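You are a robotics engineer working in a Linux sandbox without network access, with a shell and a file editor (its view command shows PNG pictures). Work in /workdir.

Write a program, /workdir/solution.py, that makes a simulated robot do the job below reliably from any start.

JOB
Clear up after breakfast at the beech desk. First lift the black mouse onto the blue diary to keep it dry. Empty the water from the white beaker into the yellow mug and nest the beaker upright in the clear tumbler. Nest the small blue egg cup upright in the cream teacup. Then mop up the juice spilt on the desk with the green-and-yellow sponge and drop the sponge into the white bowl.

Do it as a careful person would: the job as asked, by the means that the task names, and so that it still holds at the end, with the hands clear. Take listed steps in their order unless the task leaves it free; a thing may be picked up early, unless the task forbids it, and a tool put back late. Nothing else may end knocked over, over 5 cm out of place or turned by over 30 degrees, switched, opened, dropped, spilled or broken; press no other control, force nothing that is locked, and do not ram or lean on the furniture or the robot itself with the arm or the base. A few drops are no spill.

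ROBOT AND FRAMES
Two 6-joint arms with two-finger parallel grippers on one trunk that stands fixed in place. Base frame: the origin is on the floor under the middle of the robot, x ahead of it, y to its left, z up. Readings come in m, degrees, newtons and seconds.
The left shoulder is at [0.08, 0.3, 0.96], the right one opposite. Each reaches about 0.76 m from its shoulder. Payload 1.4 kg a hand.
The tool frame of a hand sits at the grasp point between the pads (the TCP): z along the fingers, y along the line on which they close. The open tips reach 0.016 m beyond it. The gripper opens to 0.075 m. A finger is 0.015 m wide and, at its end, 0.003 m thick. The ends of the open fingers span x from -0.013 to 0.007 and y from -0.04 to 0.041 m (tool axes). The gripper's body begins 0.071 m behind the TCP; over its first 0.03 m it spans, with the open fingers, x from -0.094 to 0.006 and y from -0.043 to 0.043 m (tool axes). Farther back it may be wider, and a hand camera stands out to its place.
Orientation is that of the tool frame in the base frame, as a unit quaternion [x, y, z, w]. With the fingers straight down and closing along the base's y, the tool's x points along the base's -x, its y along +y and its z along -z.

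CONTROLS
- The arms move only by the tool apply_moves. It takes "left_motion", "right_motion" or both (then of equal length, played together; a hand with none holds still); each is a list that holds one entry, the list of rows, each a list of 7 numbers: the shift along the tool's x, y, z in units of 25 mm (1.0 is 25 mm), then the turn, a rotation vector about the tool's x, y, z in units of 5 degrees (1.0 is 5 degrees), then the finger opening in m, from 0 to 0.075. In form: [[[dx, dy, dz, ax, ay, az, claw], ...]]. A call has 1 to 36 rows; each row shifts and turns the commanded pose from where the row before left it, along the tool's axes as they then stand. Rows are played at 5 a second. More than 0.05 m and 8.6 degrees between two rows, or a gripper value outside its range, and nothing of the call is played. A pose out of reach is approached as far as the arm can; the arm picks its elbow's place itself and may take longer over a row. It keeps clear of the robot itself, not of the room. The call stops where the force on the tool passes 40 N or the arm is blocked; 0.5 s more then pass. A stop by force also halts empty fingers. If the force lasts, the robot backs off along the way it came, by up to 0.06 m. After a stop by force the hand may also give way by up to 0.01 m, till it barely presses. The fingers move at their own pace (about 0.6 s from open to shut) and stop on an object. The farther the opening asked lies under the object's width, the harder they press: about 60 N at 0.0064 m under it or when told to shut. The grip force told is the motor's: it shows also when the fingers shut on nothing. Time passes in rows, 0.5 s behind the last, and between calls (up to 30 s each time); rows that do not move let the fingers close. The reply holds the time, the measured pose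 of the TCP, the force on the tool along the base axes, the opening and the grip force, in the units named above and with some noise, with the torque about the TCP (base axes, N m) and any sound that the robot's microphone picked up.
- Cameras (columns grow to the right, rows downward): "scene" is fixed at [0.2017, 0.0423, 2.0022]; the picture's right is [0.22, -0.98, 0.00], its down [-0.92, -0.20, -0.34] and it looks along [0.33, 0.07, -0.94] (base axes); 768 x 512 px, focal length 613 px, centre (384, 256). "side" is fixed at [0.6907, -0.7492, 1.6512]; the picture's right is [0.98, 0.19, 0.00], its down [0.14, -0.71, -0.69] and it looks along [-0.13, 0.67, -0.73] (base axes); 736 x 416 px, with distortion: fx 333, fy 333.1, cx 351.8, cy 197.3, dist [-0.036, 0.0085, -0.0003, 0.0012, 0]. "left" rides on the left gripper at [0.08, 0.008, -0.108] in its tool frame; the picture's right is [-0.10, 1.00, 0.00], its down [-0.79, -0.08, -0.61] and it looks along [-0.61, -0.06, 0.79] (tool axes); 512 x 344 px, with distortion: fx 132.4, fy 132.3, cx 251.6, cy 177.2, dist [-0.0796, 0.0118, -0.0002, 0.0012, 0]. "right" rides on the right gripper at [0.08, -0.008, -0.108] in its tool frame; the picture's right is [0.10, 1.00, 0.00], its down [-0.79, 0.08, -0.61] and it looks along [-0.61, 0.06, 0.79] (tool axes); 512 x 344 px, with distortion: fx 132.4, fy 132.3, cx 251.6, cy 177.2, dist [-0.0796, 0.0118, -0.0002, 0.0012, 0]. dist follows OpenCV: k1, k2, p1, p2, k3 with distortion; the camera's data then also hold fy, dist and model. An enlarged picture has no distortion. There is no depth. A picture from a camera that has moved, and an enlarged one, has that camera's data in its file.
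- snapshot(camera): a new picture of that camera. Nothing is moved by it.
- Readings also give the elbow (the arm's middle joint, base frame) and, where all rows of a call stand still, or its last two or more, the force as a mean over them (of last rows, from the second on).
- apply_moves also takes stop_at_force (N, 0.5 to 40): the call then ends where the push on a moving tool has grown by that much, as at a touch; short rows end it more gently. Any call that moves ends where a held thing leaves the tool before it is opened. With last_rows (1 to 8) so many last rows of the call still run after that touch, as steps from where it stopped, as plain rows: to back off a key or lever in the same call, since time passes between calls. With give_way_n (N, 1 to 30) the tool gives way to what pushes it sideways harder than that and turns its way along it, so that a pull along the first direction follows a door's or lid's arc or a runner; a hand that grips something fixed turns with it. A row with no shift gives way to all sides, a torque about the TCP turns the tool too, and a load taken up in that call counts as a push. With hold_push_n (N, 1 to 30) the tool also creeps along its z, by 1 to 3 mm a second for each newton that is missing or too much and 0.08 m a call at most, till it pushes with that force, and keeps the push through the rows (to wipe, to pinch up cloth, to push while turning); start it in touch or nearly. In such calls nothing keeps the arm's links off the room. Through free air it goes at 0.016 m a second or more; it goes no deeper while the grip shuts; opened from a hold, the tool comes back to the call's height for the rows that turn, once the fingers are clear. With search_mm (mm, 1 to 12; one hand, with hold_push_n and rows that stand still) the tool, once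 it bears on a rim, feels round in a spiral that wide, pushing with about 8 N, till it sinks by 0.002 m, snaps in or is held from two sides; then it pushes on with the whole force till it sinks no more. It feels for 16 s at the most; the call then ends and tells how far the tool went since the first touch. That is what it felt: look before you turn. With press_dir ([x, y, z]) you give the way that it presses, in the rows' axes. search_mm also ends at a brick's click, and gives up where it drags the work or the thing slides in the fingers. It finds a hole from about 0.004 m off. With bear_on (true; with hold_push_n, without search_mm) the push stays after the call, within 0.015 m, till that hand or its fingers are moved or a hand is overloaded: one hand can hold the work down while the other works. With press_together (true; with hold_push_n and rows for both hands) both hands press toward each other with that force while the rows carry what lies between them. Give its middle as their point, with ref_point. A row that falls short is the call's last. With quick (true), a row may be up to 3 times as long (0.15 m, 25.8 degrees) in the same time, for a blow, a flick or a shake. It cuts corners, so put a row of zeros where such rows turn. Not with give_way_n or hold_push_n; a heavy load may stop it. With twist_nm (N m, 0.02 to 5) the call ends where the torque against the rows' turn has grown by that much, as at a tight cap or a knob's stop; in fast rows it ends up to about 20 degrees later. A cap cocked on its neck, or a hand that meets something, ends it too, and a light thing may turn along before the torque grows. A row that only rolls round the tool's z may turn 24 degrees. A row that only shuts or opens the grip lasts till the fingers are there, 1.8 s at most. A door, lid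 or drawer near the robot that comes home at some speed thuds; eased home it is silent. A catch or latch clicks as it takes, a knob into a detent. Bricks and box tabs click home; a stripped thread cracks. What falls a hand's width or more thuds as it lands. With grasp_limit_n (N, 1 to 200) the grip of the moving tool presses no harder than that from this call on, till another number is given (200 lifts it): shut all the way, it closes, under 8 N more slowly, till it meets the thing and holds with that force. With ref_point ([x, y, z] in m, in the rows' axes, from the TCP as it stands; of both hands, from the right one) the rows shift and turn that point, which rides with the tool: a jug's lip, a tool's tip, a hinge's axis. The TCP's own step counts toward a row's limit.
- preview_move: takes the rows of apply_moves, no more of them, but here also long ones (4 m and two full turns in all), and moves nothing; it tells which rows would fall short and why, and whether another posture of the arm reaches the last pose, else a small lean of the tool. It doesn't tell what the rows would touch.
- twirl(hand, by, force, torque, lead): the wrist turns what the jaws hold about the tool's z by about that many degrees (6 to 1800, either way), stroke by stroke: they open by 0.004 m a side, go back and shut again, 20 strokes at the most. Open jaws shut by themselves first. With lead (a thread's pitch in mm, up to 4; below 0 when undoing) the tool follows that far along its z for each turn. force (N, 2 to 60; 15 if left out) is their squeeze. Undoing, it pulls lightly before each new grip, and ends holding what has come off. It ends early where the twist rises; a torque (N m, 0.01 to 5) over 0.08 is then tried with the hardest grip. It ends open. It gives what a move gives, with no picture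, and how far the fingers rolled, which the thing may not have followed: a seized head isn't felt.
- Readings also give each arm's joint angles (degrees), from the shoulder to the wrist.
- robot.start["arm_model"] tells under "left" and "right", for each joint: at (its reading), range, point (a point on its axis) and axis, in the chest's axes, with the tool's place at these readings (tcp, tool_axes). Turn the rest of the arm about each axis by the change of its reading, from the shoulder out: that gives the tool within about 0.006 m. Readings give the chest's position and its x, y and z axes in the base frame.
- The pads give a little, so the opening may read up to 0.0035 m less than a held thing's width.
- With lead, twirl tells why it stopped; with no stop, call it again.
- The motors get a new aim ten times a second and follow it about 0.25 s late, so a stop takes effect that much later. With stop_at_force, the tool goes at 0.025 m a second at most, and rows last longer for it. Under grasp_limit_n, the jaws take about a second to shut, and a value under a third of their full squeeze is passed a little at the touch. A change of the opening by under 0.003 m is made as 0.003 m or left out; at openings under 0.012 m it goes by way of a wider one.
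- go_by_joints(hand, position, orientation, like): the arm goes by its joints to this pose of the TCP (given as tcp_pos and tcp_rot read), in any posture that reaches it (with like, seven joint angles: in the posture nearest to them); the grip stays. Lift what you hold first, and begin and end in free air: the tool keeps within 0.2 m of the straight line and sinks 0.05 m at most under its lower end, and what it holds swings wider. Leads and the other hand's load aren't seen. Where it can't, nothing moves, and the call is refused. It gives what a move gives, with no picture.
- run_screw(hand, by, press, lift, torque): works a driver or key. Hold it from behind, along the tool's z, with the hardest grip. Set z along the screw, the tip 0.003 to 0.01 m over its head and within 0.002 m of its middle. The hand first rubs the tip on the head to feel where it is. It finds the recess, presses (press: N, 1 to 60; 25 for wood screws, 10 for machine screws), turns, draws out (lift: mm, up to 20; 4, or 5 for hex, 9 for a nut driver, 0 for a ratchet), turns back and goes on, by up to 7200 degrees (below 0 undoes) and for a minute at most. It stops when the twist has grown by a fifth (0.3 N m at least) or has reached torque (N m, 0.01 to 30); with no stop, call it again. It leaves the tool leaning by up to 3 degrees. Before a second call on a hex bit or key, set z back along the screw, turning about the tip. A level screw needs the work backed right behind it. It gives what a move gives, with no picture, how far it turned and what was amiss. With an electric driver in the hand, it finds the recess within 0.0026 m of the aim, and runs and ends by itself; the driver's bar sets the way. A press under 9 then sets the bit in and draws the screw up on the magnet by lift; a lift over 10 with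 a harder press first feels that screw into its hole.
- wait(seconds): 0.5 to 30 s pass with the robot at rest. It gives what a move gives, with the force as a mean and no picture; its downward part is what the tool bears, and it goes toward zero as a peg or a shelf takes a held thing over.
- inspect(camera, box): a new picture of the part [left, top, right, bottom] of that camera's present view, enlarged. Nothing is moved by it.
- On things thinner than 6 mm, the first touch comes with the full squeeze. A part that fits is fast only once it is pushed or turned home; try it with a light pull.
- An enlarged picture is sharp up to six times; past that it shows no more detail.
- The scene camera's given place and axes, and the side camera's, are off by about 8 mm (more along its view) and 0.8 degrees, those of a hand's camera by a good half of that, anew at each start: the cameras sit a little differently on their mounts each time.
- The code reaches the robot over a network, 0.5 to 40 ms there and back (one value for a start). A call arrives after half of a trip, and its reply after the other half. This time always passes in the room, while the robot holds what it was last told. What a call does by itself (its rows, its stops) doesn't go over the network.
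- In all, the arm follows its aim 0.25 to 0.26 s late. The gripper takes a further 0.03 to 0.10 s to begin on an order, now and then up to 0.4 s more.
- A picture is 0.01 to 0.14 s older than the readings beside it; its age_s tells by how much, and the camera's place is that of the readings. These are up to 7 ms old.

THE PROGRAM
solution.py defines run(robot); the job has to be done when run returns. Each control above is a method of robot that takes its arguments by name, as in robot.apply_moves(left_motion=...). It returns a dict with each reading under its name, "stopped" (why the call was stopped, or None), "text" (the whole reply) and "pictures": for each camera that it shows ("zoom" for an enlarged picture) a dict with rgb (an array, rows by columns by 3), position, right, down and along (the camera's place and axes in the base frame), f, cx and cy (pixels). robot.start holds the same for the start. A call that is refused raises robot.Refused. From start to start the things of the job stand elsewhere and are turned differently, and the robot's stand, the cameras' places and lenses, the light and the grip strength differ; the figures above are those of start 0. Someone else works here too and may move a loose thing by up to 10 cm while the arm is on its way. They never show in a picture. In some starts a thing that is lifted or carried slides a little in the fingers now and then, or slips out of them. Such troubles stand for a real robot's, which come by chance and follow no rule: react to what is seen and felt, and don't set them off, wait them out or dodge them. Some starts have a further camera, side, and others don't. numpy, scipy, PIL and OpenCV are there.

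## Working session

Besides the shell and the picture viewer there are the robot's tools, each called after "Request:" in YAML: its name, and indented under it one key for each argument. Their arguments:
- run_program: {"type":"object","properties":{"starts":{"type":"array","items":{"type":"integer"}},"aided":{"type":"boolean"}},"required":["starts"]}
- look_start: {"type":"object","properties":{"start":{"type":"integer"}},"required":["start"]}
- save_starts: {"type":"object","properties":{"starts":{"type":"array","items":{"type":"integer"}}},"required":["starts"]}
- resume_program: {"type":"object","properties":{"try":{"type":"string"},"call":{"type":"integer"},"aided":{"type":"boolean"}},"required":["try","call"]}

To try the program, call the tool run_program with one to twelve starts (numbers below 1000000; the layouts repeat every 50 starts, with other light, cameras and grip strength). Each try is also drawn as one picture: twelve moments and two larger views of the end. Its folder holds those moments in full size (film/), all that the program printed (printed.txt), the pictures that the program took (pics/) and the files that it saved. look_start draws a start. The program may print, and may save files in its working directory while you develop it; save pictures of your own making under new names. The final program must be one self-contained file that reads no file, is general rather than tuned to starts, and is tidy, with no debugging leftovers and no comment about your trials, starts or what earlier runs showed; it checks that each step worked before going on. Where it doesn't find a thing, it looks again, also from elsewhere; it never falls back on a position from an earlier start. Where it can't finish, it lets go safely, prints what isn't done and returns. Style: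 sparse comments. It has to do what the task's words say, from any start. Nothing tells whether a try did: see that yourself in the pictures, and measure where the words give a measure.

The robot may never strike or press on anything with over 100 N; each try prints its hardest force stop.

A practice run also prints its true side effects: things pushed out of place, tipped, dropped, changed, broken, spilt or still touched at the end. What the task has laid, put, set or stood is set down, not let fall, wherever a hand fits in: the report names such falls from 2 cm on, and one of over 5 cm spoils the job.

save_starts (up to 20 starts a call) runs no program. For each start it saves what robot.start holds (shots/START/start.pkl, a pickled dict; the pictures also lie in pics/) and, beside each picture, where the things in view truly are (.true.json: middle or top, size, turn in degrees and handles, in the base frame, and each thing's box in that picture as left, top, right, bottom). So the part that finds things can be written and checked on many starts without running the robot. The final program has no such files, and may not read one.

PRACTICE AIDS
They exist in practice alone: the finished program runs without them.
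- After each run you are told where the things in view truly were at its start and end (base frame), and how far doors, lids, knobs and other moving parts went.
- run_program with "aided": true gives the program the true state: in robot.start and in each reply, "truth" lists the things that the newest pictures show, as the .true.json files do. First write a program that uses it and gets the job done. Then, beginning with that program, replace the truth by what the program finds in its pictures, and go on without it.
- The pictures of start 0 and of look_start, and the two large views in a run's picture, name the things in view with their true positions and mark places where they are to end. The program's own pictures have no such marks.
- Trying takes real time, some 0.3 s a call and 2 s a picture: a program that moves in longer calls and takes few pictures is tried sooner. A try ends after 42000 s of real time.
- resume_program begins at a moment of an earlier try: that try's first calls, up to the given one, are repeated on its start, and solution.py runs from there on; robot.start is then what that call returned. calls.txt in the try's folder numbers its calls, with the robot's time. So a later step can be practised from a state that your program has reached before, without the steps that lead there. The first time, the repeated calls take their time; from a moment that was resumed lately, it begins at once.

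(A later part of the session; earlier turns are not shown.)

```bash
cd /workdir && ls && ls runs | tail -15 && wc -l src/* solution.py exp/solution_029.py
```

```text
build.py
exp
lib
pics
runs
shots
solution.py
src
src_017
src_020
src_022
src_025
src_026
src_027
src_028
start0
tools
view
029_start43
029_start44
029_start45
029_start46
029_start47
029_start48
029_start49
030_start0
030_start13
030_start18
030_start21
030_start3
030_start5
030_start9
030_start92
    67 src/a_base.py
   137 src/b_shapes.py
   302 src/c_view.py
   122 src/d_arm.py
   298 src/e_survey.py
   297 src/f_hand.py
   361 src/g_plan.py
   548 src/h_job.py
  2278 solution.py
  2062 exp/solution_029.py
  6472 total
```

```bash
cd /workdir && cat exp/e12.py && cat build.py && cat tools/brief.sh
```

```text
def stage_pose(hand,sc,rng,name):
    held=hand.held; n=4000; flat=held.name in TOPPLED
    x,y=rng.uniform(0.06,0.19,n),rng.uniform(*((-0.35,0.0) if name=='egg cup' else (0.1,0.5)),n)
    spots=sc.edge[0]+sc.edge[1]*x[:,None]+np.cross(UP,sc.edge[1])*y[:,None]; yaw=rng.uniform(-180,180,n)
    t=Thing('toppled '+name,[0,0,0]); room=free_spots(sc,t,spots,yaw)
    if flat: A=about(2,yaw); foot=spots
    else:
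        tilt=rng.uniform(55,85,n); back=rng.integers(2,size=n)
        A=about(2,yaw)@about(1,tilt)@about(2,180*back); foot=spots-level(yaw)*t.as_cup().height*0.45+UP*(0.002+(0.021 if name=='egg cup' else .028)*np.sin(np.radians(tilt)))[:,None]
    p,R=hand_pose(held,foot,A)
    c=hand.strain(sc,p,R,OPEN if name=='beaker' else .066,wanted=(.006,.02,1))+hand.strain(sc,p+UP*.05,R,OPEN,held)
    ok=np.flatnonzero((c<6)&(room>(0.004 if name=='egg cup' else .03)))
    if not len(ok): return None
    # even over the headings
    bins=np.floor(yaw[ok]/45); k=rng.choice(ok[bins==rng.choice(np.unique(bins))])
    return p[k],R[k],spots[k],yaw[k]
def knock(job,name,rng,again):
    for n in (name,'toppled '+name)[:1+again]:
        if n not in job.scene.things: break
        def later(h,sc,held):
            if held.name in TOPPLED: return 0
            return 40*max(0,1-np.degrees(np.arccos(-held.R[2,2]))/70)
        try: hand=job.take(n,later)
        except Hopeless: break
        plan=stage_pose(hand,job.scene,rng,name)
        if plan is None: log('== no stage'); job.set_aside(hand,hand.pose[0]); job.survey(); break
        p,R,spot,yaw=plan; log('== stage',hand.name,'%.0f'%yaw,spot*1000,hpb(R))
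        job.approach(hand,lambda:(p+UP*.05,R),None); job.line_up(hand,lambda:(p+UP*.02,R),None,(.006,.006,.005))
        hand.move((p,R),speed=.05,pressing=True); hand.held=None; hand.grip(OPEN if name=='beaker' else .066); hand.rise(.06,.08); hand.opening=OPEN
        job.survey()
    return True
def main(job):
    st=job.robot.start; seed=int(abs(st['left_tcp_pos'][1]+st['right_tcp_pos'][2]*3)*1e4+.5)+int(st['pictures']['scene']['position'][0]*1e4)%977
    rng=np.random.default_rng(seed); name='beaker' if seed%4==0 else 'egg cup'; log('== kind',name)
    ez=Job.easiest
    def easiest(j,scene,name,*a,**k):
        r=ez(j,scene,name,*a,**k); log('easiest',name,'%.1f'%r[0],'grip' if r[1] else 'nudge',r[3].name,r[1] and r[1][0] is not None and hpb(r[1][1])); return r
    Job.easiest=easiest
    n=[0]; rel=Job.release
    def release(j,hand,*a):
        n[0]+=1; film(j,'rel%d'%n[0],hand,0.11,('side',) if 'side' in st['pictures'] else ('scene',)); return rel(j,hand,*a)
    Job.release=release
    job.survey()
    for hand in job.hands: job.get_ready(hand); job.park(hand)
    if name=='beaker':
        hand=job.take(name,job.effort); job.pour(hand,pouring(hand,job.scene,hand.held,job.need('mug'))[1])
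        job.set_aside(hand,np.array([0.6,0.33,DESK])); job.survey()
    for cycle in range(2 if name=='beaker' else 3):
        try:
            if not knock(job,name,rng,cycle>0): log('== no knock'); break
        except Trouble: job.recover(); job.survey()
        log('== staged',[(n,t.p[:2]*1000,round(t.yaw)) for n,t in job.scene.things.items() if n in TOPPLED])
        for _ in range(5):
            try:
                if name in job.scene.things: break
                job.advance(name); job.survey()
            except Exception as e:
                job.recover()
                if isinstance(e,Hopeless): break
                job.survey()
        log('== cycle',cycle,'UP' if name in job.scene.things else 'DOWN')
        if name not in job.scene.things: break
    print(name,job.step(name))
import sys,glob
src=''.join(open(f).read() for f in sorted(glob.glob('/workdir/src/*.py')))
if len(sys.argv)>1:
    extra=open(sys.argv[1]).read() if sys.argv[1]!='dev' else 'def main(job): job.run()\n'
    src+=open('/workdir/lib/tail.py').read().replace('EXTRA\n',extra)
open('/workdir/solution.py','w').write(src); compile(src,'s','exec')
for r in "$@"; do echo "--- $r"; awk '/==|!!|SOUND|Error|Traceback/{sub(/^ +/,""); printf "%s; ", substr($0,1,70)} /grip . 0.0/{printf "w%s; ",$6} / survey/{match($0,/wet [A-Za-z0-9]+ missing \[[^]]*\]/); s=substr($0,RSTART,RLENGTH); sub(/ missing \[\]/,"",s); printf "[%s %s]\n",$2,s}' $r/log.txt | sed 's/== //g; s/survey/s/'; done
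```

```bash
cd /workdir && cat src/a_base.py src/b_shapes.py src/e_survey.py
```

```text
"""Clears the breakfast desk: mouse onto diary, water into mug, cups nested, juice mopped up."""
import contextlib
import copy
import functools
import itertools

import cv2
import numpy as np
from scipy.spatial.transform import Rotation

DESK = 0.79
UP = np.array([0.0, 0.0, 1.0])


class Trouble(Exception):
    """A step did not work out and cannot go on as planned."""


class Hopeless(Trouble):
    """A step that is not worth another try."""


def unit(v):
    v = np.asarray(v, float)
    return v / (np.linalg.norm(v, axis=-1, keepdims=True) + 1e-12)


def norm(v):
    return np.linalg.norm(v, axis=-1)


def turn(vector):
    return Rotation.from_rotvec(vector).as_matrix()


def turn_of(matrix):
    return Rotation.from_matrix(matrix).as_rotvec()


def about(axis, degrees):
    a, i, j = np.radians(degrees), (axis + 1) % 3, (axis + 2) % 3
    R = np.zeros(np.shape(a) + (3, 3))
    R[..., axis, axis] = 1
    R[..., i, i] = R[..., j, j] = np.cos(a)
    R[..., j, i], R[..., i, j] = np.sin(a), -np.sin(a)
    return R


def level(degrees):
    a = np.radians(degrees)
    return np.stack([np.cos(a), np.sin(a), 0 * a], -1)


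def bearing(v):
    return float(np.degrees(np.arctan2(v[1], v[0])))


def wrap(degrees, period=360):
    return (degrees + period / 2) % period - period / 2


def ramp(x, low, high):
    return np.clip((x - low) / (high - low), 0, 1)


def grid(*axes):
    return [a.ravel() for a in np.meshgrid(*axes, indexing="ij")]


# ---------------------------------------------------------------- the things

def lathe(profile, n=72):
    ring = level(np.arange(n) * 360 / n)
    return np.concatenate([ring * r + UP * z for r, z in profile])


def slab(length, width, low, high, corner=0.0):
    arcs = [level(np.linspace(a, a + 90, 5)) * corner
            + np.sign(level(a + 45.0)) * [length / 2 - corner, width / 2 - corner, 0]
            for a in (0, 90, 180, 270)]
    edge = np.concatenate([np.r_[arc, np.linspace(arc[-1], after[0], 12)[1:-1]]
                           for arc, after in zip(arcs, arcs[1:] + arcs[:1])])
    return np.concatenate([edge + UP * z for z in (low, high)])


def pebble(length, width, middle, half_height):
    a = np.radians(np.linspace(-60, 88, 17))
    return lathe(zip(np.cos(a), middle + half_height * np.sin(a))) * [length / 2, width / 2, 1]


def lying(name):
    """The foot and the axes of a cup that lies along x, with its middle over the origin."""
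    (foot, _), *_, (rim, height) = sorted((point for part in PROFILES[name] for point in part), key=lambda p: p[1])
    return np.array([-height / 2, 0, foot]), about(1, 90 - np.degrees((rim - foot) / height))


def with_toppled(table):
    """A table by name, in which a toppled cup has the entry of the upright one."""
    return {**table, **{toppled: table[name] for toppled, name in TOPPLED.items()}}


def fingertip(side):
    levels = [(0.016, -0.002, 0.0018), (0.015, -0.006, 0.0025), (0.012, -0.0102, 0.0032), (0.006, -0.0165, 0.0042),
              (0.0, -0.021, 0.0052), (-0.008, -0.027, 0.007)]
    return np.array([point for z, far, thick in levels
                     for point in ([0.0045, 0, z], [0.0045, side * thick, z], [far, 0, z])])


PROFILES = {
    "beaker": [[(0.0268, 0.0), (0.0278, 0.003), (0.0322, 0.089), (0.0315, 0.09)]],
    "mug": [[(0.0355, 0.0), (0.0385, 0.006), (0.0395, 0.094), (0.0383, 0.095)]],
    "tumbler": [[(0.034, 0.0), (0.0398, 0.092)]],
    "egg cup": [[(0.012, 0.024), (0.018, 0.03), (0.0228, 0.04), (0.0248, 0.061), (0.0244, 0.062)],
                [(0.0208, 0.0), (0.02, 0.003), (0.0093, 0.012)]],
    "teacup": [[(0.0222, 0.0), (0.0315, 0.012), (0.0398, 0.028), (0.0424, 0.045), (0.0438, 0.061), (0.0428, 0.062)]],
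    "bowl": [[(0.036, 0.0), (0.053, 0.016), (0.0655, 0.035), (0.0728, 0.052), (0.075, 0.067), (0.0738, 0.068)]],
}
PIECES = {name: [lathe(p) for p in parts] for name, parts in PROFILES.items()}
PIECES["mouse"] = [pebble(0.112, 0.065, 0.02, 0.019)]
PIECES["diary"] = [slab(0.21, 0.0992, 0.0, 0.02, 0.001)]
PIECES["sponge"] = [slab(0.093, 0.063, 0.0, 0.032, 0.007)]
TOPPLED = {"toppled " + name: name for name in ("beaker", "egg cup")}
PIECES.update({toppled: [piece @ lying(name)[1].T + lying(name)[0] for piece in PIECES[name]]
               for toppled, name in TOPPLED.items()})
PIECES["spot"] = [np.zeros((1, 3))]
PIECES["finger-"], PIECES["finger+"] = [fingertip(-1)], [fingertip(1)]
TUMBLER_RIM = 0.0385
WALL = 0.003
HANDLE = {"mug": 0.078, "teacup": 0.07}
HUE = with_toppled({"beaker": "white", "mug": "yellow", "tumbler": None, "egg cup": "blue", "teacup": "white",
                    "bowl": "white", "mouse": "black", "diary": "blue", "sponge": "green", "finger-": "black",
                    "finger+": "black"})
COLOUR = with_toppled({**HUE, "mug": "yellow cup", "egg cup": "blue cup", "sponge": "foam"})


class Thing:
    """A thing's pose: the middle of its foot, and its axes."""

    def __init__(self, name, p, R=None):
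        self.name = name
        self.p = np.array(p, float)
        self.R = np.eye(3) if R is None else np.array(R)
        self.height = max(piece[:, 2].max() for piece in PIECES[name])
        self.radius = max(norm(piece[:, :2]).max() for piece in PIECES[name])
        self.handle = None

    @property
    def yaw(self):
        return bearing(self.R[:, 0])

    @property
    def top(self):
        return self.p + self.R[:, 2] * self.height

    def pieces(self):
        return [piece @ self.R.T + self.p for piece in PIECES[self.name]]

    def handle_piece(self):
        if self.handle is None:
            return []
        corners = [[x, y, z] for x in (0.03, HANDLE[self.name]) for y in (-0.007, 0.007)
                   for z in (0.015, self.height - 0.005)]
        return [corners @ about(2, self.handle).T + self.p]

    def moved(self, p=None, R=None, handle=True):
        twin = Thing(self.name, self.p if p is None else p, self.R if R is None else R)
        twin.handle = self.handle if handle else None
        return twin

    def as_cup(self):
        """A toppled cup by its own foot and axes; any other thing as it is."""
        if self.name not in TOPPLED:
            return self
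        p, R = lying(TOPPLED[self.name])
        return Thing(TOPPLED[self.name], self.p + self.R @ p, self.R @ R)


def outside(*excess):
    """Distance from a block, given how far a point lies beyond each pair of its faces."""
    excess = np.stack(np.broadcast_arrays(*excess))
    return np.sqrt(np.sum(np.maximum(excess, 0) ** 2, 0)) + np.minimum(excess.max(0), 0)


def gap(thing, points, hollow=False):
    """How far the points are from a thing on the desk."""
    thing = thing.as_cup()
    x, y, z = np.moveaxis((points - thing.p) @ thing.R, -1, 0)
    above = z - thing.height
    if thing.name not in PROFILES:
        a, b = PIECES[thing.name][0].max(0)[:2]
        if thing.name != "mouse":
            return outside(np.abs(x) - a, np.abs(y) - b, above)
        half = np.array([a, b, thing.height / 2])
        scaled = np.stack([x, y, np.maximum(z - half[2], 0)], -1) / half
        return norm(scaled) * (norm(scaled) - 1) / (norm(scaled / half) + 1e-9)
    radii, heights = np.array(PROFILES[thing.name][0]).T
    beyond = np.hypot(x, y) - (thing.radius if thing.name == "egg cup" else np.interp(z, heights, radii))
    distance = outside(np.abs(beyond + WALL / 2) - WALL / 2 if hollow else beyond, np.maximum(above, -z))
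    if thing.handle is not None:
        x, y, _ = np.moveaxis((points - thing.p) @ about(2, thing.handle), -1, 0)
        reach = (HANDLE[thing.name] - thing.radius) / 2
        handle = outside(np.abs(x - thing.radius - reach) - reach, np.abs(y) - 0.007, above + 0.005)
        distance = np.minimum(distance, handle)
    return distance


# ---------------------------------------------------------------- the desk from above

AREA = np.array([[0.9, 0.84, DESK], [0.36, -0.84, DESK]])
NAMES = ("diary", "bowl", "teacup", "mug", "tumbler", "beaker", "egg cup", "mouse", "sponge")
CUPS = NAMES[1:7]
CLUTTER_HEIGHT = 0.04
FAR = 0.85


def flattened(view, lift=0.0, pixel=0.001):
    """A view redrawn as if its camera looked straight down on the desk."""
    place = view.p + UP * lift
    f = (place[2] - DESK) / pixel
    size = tuple(np.round((AREA[0] - AREA[1])[1::-1] / pixel).astype(int))
    centre = (AREA[0] - place)[1::-1] / pixel
    rays = view.R.T @ np.array([[0, -1, centre[1]], [-1, 0, centre[0]], [0, 0, -f]])
    warp = np.array([[view.f, 0, view.centre[0]], [0, view.f, view.centre[1]], [0, 0, 1]]) @ rays
    shown = cv2.blur(np.pad(1 - view.hidden[3:-3, 3:-3], 3), (5, 5))
    rgb, shown = (cv2.warpPerspective(image, warp, size, flags=cv2.INTER_LINEAR | cv2.WARP_INVERSE_MAP)
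                  for image in (view.raw, shown))
    ahead = rays[2, 0] * np.arange(size[0]) + rays[2, 1] * np.arange(size[1])[:, None] + rays[2, 2] > 0
    picture = dict(rgb=rgb, f=f, cx=centre[0] + 0.5, cy=centre[1] + 0.5, position=place,
                   right=[0, -1, 0], down=[-1, 0, 0], along=[0, 0, -1])
    return picture, (shown * ahead).astype(np.float32)


def plan_view(views, lift=0.0):
    """Views from one place joined into one that looks straight down; later ones lie on top of the first."""
    joined, shown = flattened(views[0], lift)
    for view in views[1:]:
        picture, weight = flattened(view, lift)
        if weight.sum() > 100:
            rgb, weight = picture["rgb"], weight[..., None]
            gain = (joined["rgb"] * weight).sum((0, 1)) / (rgb * weight).sum((0, 1))
            joined["rgb"] += (np.minimum(rgb * gain, 255) - joined["rgb"]) * weight
    view = View(joined)
    view.hidden[shown < 0.5] = 1
    return view


def peaks(score, count, apart):
    score, found = score.copy(), []
    for _ in range(count):
        _, value, _, at = cv2.minMaxLoc(score)
        found.append((value, at))
        cv2.circle(score, at, apart, -1, -1)
    return found


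def round_patch(rim, weights):
    """Points of the desk within the circle that goes round a rim, and how much of the rim keeps to a circle."""
    rows = np.c_[2 * rim[:, :2], np.ones(len(rim)), norm(rim[:, :2]) ** 2] * weights[:, None]
    middle = np.r_[np.linalg.lstsq(rows[:, :3], rows[:, 3], rcond=None)[0][:2], DESK]
    radii = norm(rim - middle)
    usual, large = np.percentile(radii[weights > 0.5], (50, 90))
    points = middle + np.array(grid(*[np.arange(-0.06, 0.061, 0.003)] * 2, [0])).T
    return points[norm(points - middle) < large + 0.003], np.mean(weights * ramp(np.abs(radii - usual), 0.007, 0.004))


class Finder:
    """Looks for things in a plan view."""

    STEP = 2

    def __init__(self, view):
        self.view = view
        small = self.shrink(view.rgb)
        dx, dy = (cv2.Sobel(small, -1, *order) / 4 / (0.5 * norm(small)[..., None] + 40) for order in ((1, 0), (0, 1)))
        strength = (dx * dx + dy * dy).sum(-1) + 0.07 ** 2
        self.edges = (dx * dx - dy * dy).sum(-1) / strength, 2 * (dx * dy).sum(-1) / strength
        self.like = {name: self.shrink(like * (1 - view.hidden)) for name, like in view.like.items()}

    def shrink(self, image):
        return cv2.resize(image, None, fx=1 / self.STEP, fy=1 / self.STEP, interpolation=cv2.INTER_AREA)

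    def grid(self, z, extent):
        pixel = self.STEP * (self.view.p[2] - z) / self.view.f
        n = int(extent / pixel) + 1
        down, right = np.mgrid[-n:n + 1, -n:n + 1].astype(np.float32) * pixel
        return -down, -right

    def mean(self, image, kernel):
        return cv2.filter2D(image, -1, kernel.astype(np.float32) / kernel.sum(), borderType=cv2.BORDER_CONSTANT)

    def place(self, at, z, foot):
        return self.view.on_plane((np.array(at) + 0.5) * self.STEP - 0.5, z) * [1, 1, 0] + UP * foot

    def cups(self, name, foot):
        cup = Thing(name, UP * foot)
        x, y = self.grid(cup.top[2], cup.radius + 0.02)
        r = np.hypot(x, y) + 1e-6
        ring = np.exp(-0.5 * ((r - cup.radius + 0.001) / 0.0015) ** 2)
        kernels = (y * y - x * x) / r ** 2, 2 * x * y / r ** 2
        score = sum(cv2.filter2D(e, -1, (ring * k / ring.sum()).astype(np.float32))
                    for e, k in zip(self.edges, kernels))
        if name != "tumbler":
            score *= ramp(self.mean(self.like["white"], r < cup.radius - 0.003), 0.0, 0.4)
        if name in ("mug", "egg cup"):
            coloured = ramp(self.mean(self.like[HUE[name]], r < cup.radius + 0.015), -0.01, 0.05)
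            # Seen from right above, a cup shows none of its colour.
            score *= np.maximum(coloured, 0.7 * ramp(score, 0.72, 0.84))
        return [(value, Thing(name, self.place(at, cup.top[2], foot)))
                for value, at in peaks(score, 5, 12) if value > 0.12]

    def blocks(self, name, foot):
        half = PIECES[name][0].max(0)
        z = foot + half[2] * (1 if name in ("diary", "sponge") else 0.5)
        x, y = self.grid(z, norm(half[:2]) + 0.01)
        scores, yaws = [], np.arange(0, 180, 7.5 if name == "diary" else 15)
        for yaw in yaws:
            c, s, _ = level(yaw)
            a, b = np.abs(c * x + s * y), np.abs(c * y - s * x)
            inner, outer = ((np.hypot if name == "mouse" else np.maximum)(a / (half[0] + m), b / (half[1] + m)) < 1
                            for m in (0, 0.009))
            kernel = inner / inner.sum() - (outer & ~inner) / (outer & ~inner).sum()
            scores.append(cv2.filter2D(self.like[HUE[name]], -1, kernel.astype(np.float32)))
        best = np.argmax(scores, 0)
        return [(value, Thing(name, self.place(at, z, foot), about(2, yaws[best[at[::-1]]] + flip)))
                for value, at in peaks(np.max(scores, 0), 8 if name in TOPPLED else 3, 25) if value > 0.2
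                for flip in ((0, 180) if name in TOPPLED else (0,))]

    def tries(self, name, foot=DESK):
        return (self.cups if name in CUPS else self.blocks)(name, foot)

    def confirm(self, rough, others):
        """Fits a thing to the picture, from other starts too if need be: how well it lies there, and the thing."""
        loose, best = {rough.name: [0.01, 0.01, 0, 0, 0, 0 if rough.name in CUPS else 0.2]}, (0.0, rough)
        for skew, wide in ((0, ()), (0, (22, 15)), (-12, (15,)), (12, (15,))):
            thing = rough.moved(R=about(2, skew) @ rough.R)
            fit(self.view, [thing, *others], loose, reaches=(*wide, 9, 6, 4, 3), only=thing.name)
            share, size = agreement(self.view, [thing, *others], thing.name).get(thing.name, (0, 0))
            best = max(best, (share * min(1, size / 20), thing), key=lambda pair: pair[0])
            if best[0] > 0.9 or rough.name in CUPS:
                break
        return best

    def find(self, name, others, to_beat, before):
        """The likeliest place of a thing that stands on the desk, apart from the others."""
        best = 0.62, None
        for value, rough in self.tries(name):
            if value > to_beat and all(gap(other, rough.p + UP * 0.01) > 0.012 for other in others):
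                share, thing = self.confirm(rough, others)
                stayed = before is not None and norm(before.p - thing.p) < 0.01
                score = share + 0.3 * value + 0.15 * stayed - 0.3 * ramp(thing.p[0], 0.75, 0.82)
                best = max(best, (score, thing), key=lambda pair: pair[0])
        return best[1]

    def guest(self, name, host):
        """How plainly the thing stands on or in its host, and the thing there."""
        for value, thing in self.tries(name, host.p[2] + FLOOR[host.name]) if host else ():
            x, y, _ = np.abs((thing.p - host.p) @ host.R)
            if host.name == "diary":
                inside = x < 0.08 and y < 0.035
            else:
                inside = np.hypot(x, y) < host.radius - 0.6 * thing.radius
            if inside and value > 0.3:
                return value, thing
        return 0.0, None

    def handle(self, cup, things):
        angles = np.arange(0, 360, 4.0)
        points = cup.p + level(angles)[:, None] * (cup.radius + np.linspace(0.008, 0.022, 5))[:, None]
        bodies = self.covered([thing.moved(handle=False) for thing in things], 2)
        like = self.view.like[HUE[cup.name]] * (1 - bodies) + 0.25 * bodies
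        score = sum(sample(like, self.view.project(points + UP * cup.height * part)).mean(1)
                    for part in (0.4, 0.6, 0.8))
        beside = np.maximum(np.roll(score, 6), np.roll(score, -6))
        return float(angles[np.argmax(score + np.roll(score, 1) + np.roll(score, -1) - 2 * beside)])

    def covered(self, things, margin):
        mask = np.zeros_like(self.view.hidden)
        for thing in things:
            for piece in thing.pieces() + thing.handle_piece():
                paint(self.view, mask, piece)
        return cv2.dilate(mask, disc(margin))

    def height_error(self, things):
        """By how much the camera is higher than given, from the sizes of the things."""
        rows = []
        for name, (P, g, offset, plain) in measure(self.view, things, 4).items():
            if name in ("diary", "bowl", "teacup", "mug", "beaker"):
                lever = np.sum(g * (P - P.mean(0)) * [1, 1, 0], 1)
                shifts = np.c_[g[:, :2]] * np.sqrt(plain)[:, None]
                both = np.c_[lever, offset] * np.sqrt(plain)[:, None]
                rows.append(both - shifts @ np.linalg.lstsq(shifts, both, rcond=None)[0])
        lever, offset = np.concatenate(rows + [[[100.0, 0.0]]]).T
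        return -float(lever @ offset / (lever @ lever)) * (self.view.p[2] - DESK)

    def front_edge(self):
        """A point of the desk's front edge, and the level direction from it onto the desk."""
        heading, x = grid(np.arange(-10, 10, 0.25), np.arange(AREA[1, 0], 0.62, 0.001))
        middle, inward = np.c_[x, 0 * x, DESK + 0 * x], level(heading)
        points = middle[:, None] + np.cross(UP, inward)[:, None] * np.linspace(-0.55, 0.6, 24)[:, None]
        step = self.view.like["wood"] * np.log(self.view.rgb[..., 1] + 20)
        inside, beyond = (sample(step, self.view.project(points + inward[:, None] * d)) for d in (0.002, -0.002))
        k = np.argmax((inside - beyond).mean(1))
        return middle[k], inward[k]

    def ground(self):
        down, right = np.indices(self.view.hidden.shape)
        return self.view.on_plane(np.dstack([right, down]), DESK)

    def on_desk(self, edge, margin):
        return (self.ground - edge[0]) @ edge[1] > margin

    def desk_points(self, mask):
        return self.ground[::3, ::3][mask[::3, ::3] > 0]

    def clutter(self, things, edge):
        """Distance from whatever else stands on the desk."""
        other = (self.view.like["wood"] < 0.3) & (self.covered(things, 9) < 0.5) & self.on_desk(edge, 0.03)
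        other = cv2.morphologyEx((other & (self.view.hidden < 0.5)).astype(np.uint8), cv2.MORPH_OPEN, disc(5))
        return cv2.distanceTransform(1 - other, cv2.DIST_L2, 5) * (self.view.p[2] - DESK) / self.view.f

    def bare(self, things, edge):
        """Where the desk's own top is seen."""
        bare = (self.view.like["wood"] > 0.3) & (self.covered(things, 3) < 0.5) & self.on_desk(edge, 0.002)
        bare = cv2.morphologyEx((bare & (self.view.hidden < 0.5)).astype(np.uint8), cv2.MORPH_CLOSE, disc(2))
        return cv2.erode(bare, disc(3)).astype(np.float32)

    def puddle(self, things, edge):
        """The roundish patch that is more orange than the wood and has a sharp rim: how plain it is, and its points."""
        bare, tint = self.bare(things, edge), cv2.GaussianBlur(self.view.tint, (0, 0), 1.2)
        r = np.hypot(*self.grid(DESK, 0.06))
        score = 0
        for sign, zone in ((1, r < 0.036), (-1, (r > 0.044) & (r < 0.058))):
            share = self.mean(self.shrink(bare), zone)
            score = score + sign * self.mean(self.shrink(tint * bare), zone) / (share + 0.001) - (share < 0.3)
        best = 0.0, None
        for value, at in peaks(score, 16, 20):
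            middle = self.place(at, DESK, DESK)
            spokes = middle + level(np.arange(0, 360, 6.0))[:, None] * np.arange(0.022, 0.072, 0.001)[:, None]
            along, seen = (sample(image, self.view.project(spokes), 0) for image in (tint, bare))
            fall = (along[:, :-5] - along[:, 5:]) * (seen[:, :-5] * seen[:, 5:] > 0.9)
            sharp = ramp(fall.max(1) - np.maximum(np.median(fall, 1), 0), 0.03, 0.06)
            if np.mean(sharp > 0.5) > 0.3 and middle[0] < 0.76 and abs(middle[1]) < 0.7:
                points, share = round_patch(spokes[np.arange(len(spokes)), fall.argmax(1) + 5], sharp)
                best = max(best, (share * ramp(value, 0.0, 0.03), points), key=lambda pair: pair[0])
        return best

    def wet(self, things, edge):
        """Points of the desk by thin lines that are grey or cross the wood's grain, as a liquid's rim does."""
        bare, stroke = self.bare(things, edge), np.ones((1, 7), np.uint8)
        light = cv2.GaussianBlur(np.log(self.view.raw[..., 1] + 4), (3, 0), 0.5, sigmaY=1.1)
        cues = (cv2.morphologyEx(light, cv2.MORPH_CLOSE, stroke) - cv2.morphologyEx(light, cv2.MORPH_OPEN, stroke),
                cv2.morphologyEx(cv2.GaussianBlur(self.view.tint, (0, 0), 0.7), cv2.MORPH_BLACKHAT, disc(5)))
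        plain = sum(cue * bare / max(np.percentile(cue[bare > 0], 80), 0.009) for cue in cues)
        rims = cv2.dilate((cv2.GaussianBlur(plain, (0, 0), 1) > 4.7).astype(np.uint8), disc(4))
        return self.desk_points(rims)

    def splash(self, things, edge, source):
        """Points of the largest group of grey patches, as water makes on the wood, near a source."""
        grey = cv2.morphologyEx(cv2.GaussianBlur(self.view.tint, (0, 0), 1.0), cv2.MORPH_BLACKHAT, disc(20)) > 0.1
        grey &= (self.bare(things, edge) > 0) & self.on_desk(edge, 0.015) & (norm(self.ground - source) < 0.25)
        grey = cv2.morphologyEx(grey.astype(np.uint8), cv2.MORPH_OPEN, disc(3))
        _, groups = cv2.connectedComponents(cv2.dilate(grey, disc(20)))
        return self.desk_points(grey * (groups == np.bincount(groups[grey > 0], minlength=1).argmax()))


class Scene:
    """What stands where."""

    def __init__(self):
        self.things = {}
        self.hosts = {}
        self.view = self.edge = self.clutter = None

    def without(self, name):
        rest = copy.copy(self)
        rest.things = {other: thing for other, thing in self.things.items() if other != name}
        return rest

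    def adding(self, thing):
        more = copy.copy(self)
        more.things = {**self.things, thing.name: thing}
        return more

    def clutter_gap(self, points):
        flat = points.reshape(-1, 3) * [1, 1, 0] + UP * DESK
        right, down = np.clip(np.round(self.view.project(flat)), 0, self.view.size - 1).astype(int).T
        beside = self.clutter[down, right].reshape(points.shape[:-1]) - 0.001
        return outside(beside, points[..., 2] - DESK - CLUTTER_HEIGHT)

    def gaps(self, points, skip=(), hollow=()):
        """How far the points are from everything but the desk top."""
        least = np.minimum(self.clutter_gap(points), FAR - points[..., 0])
        for name, thing in self.things.items():
            if name not in skip:
                near = norm(points - thing.p) < thing.radius + thing.height + 0.06
                if near.any():
                    least[near] = np.minimum(least[near], gap(thing, points[near], name in hollow))
        return least

    def desk_gaps(self, points):
        return outside(points[..., 2] - DESK, (self.edge[0] - points) @ self.edge[1])
```

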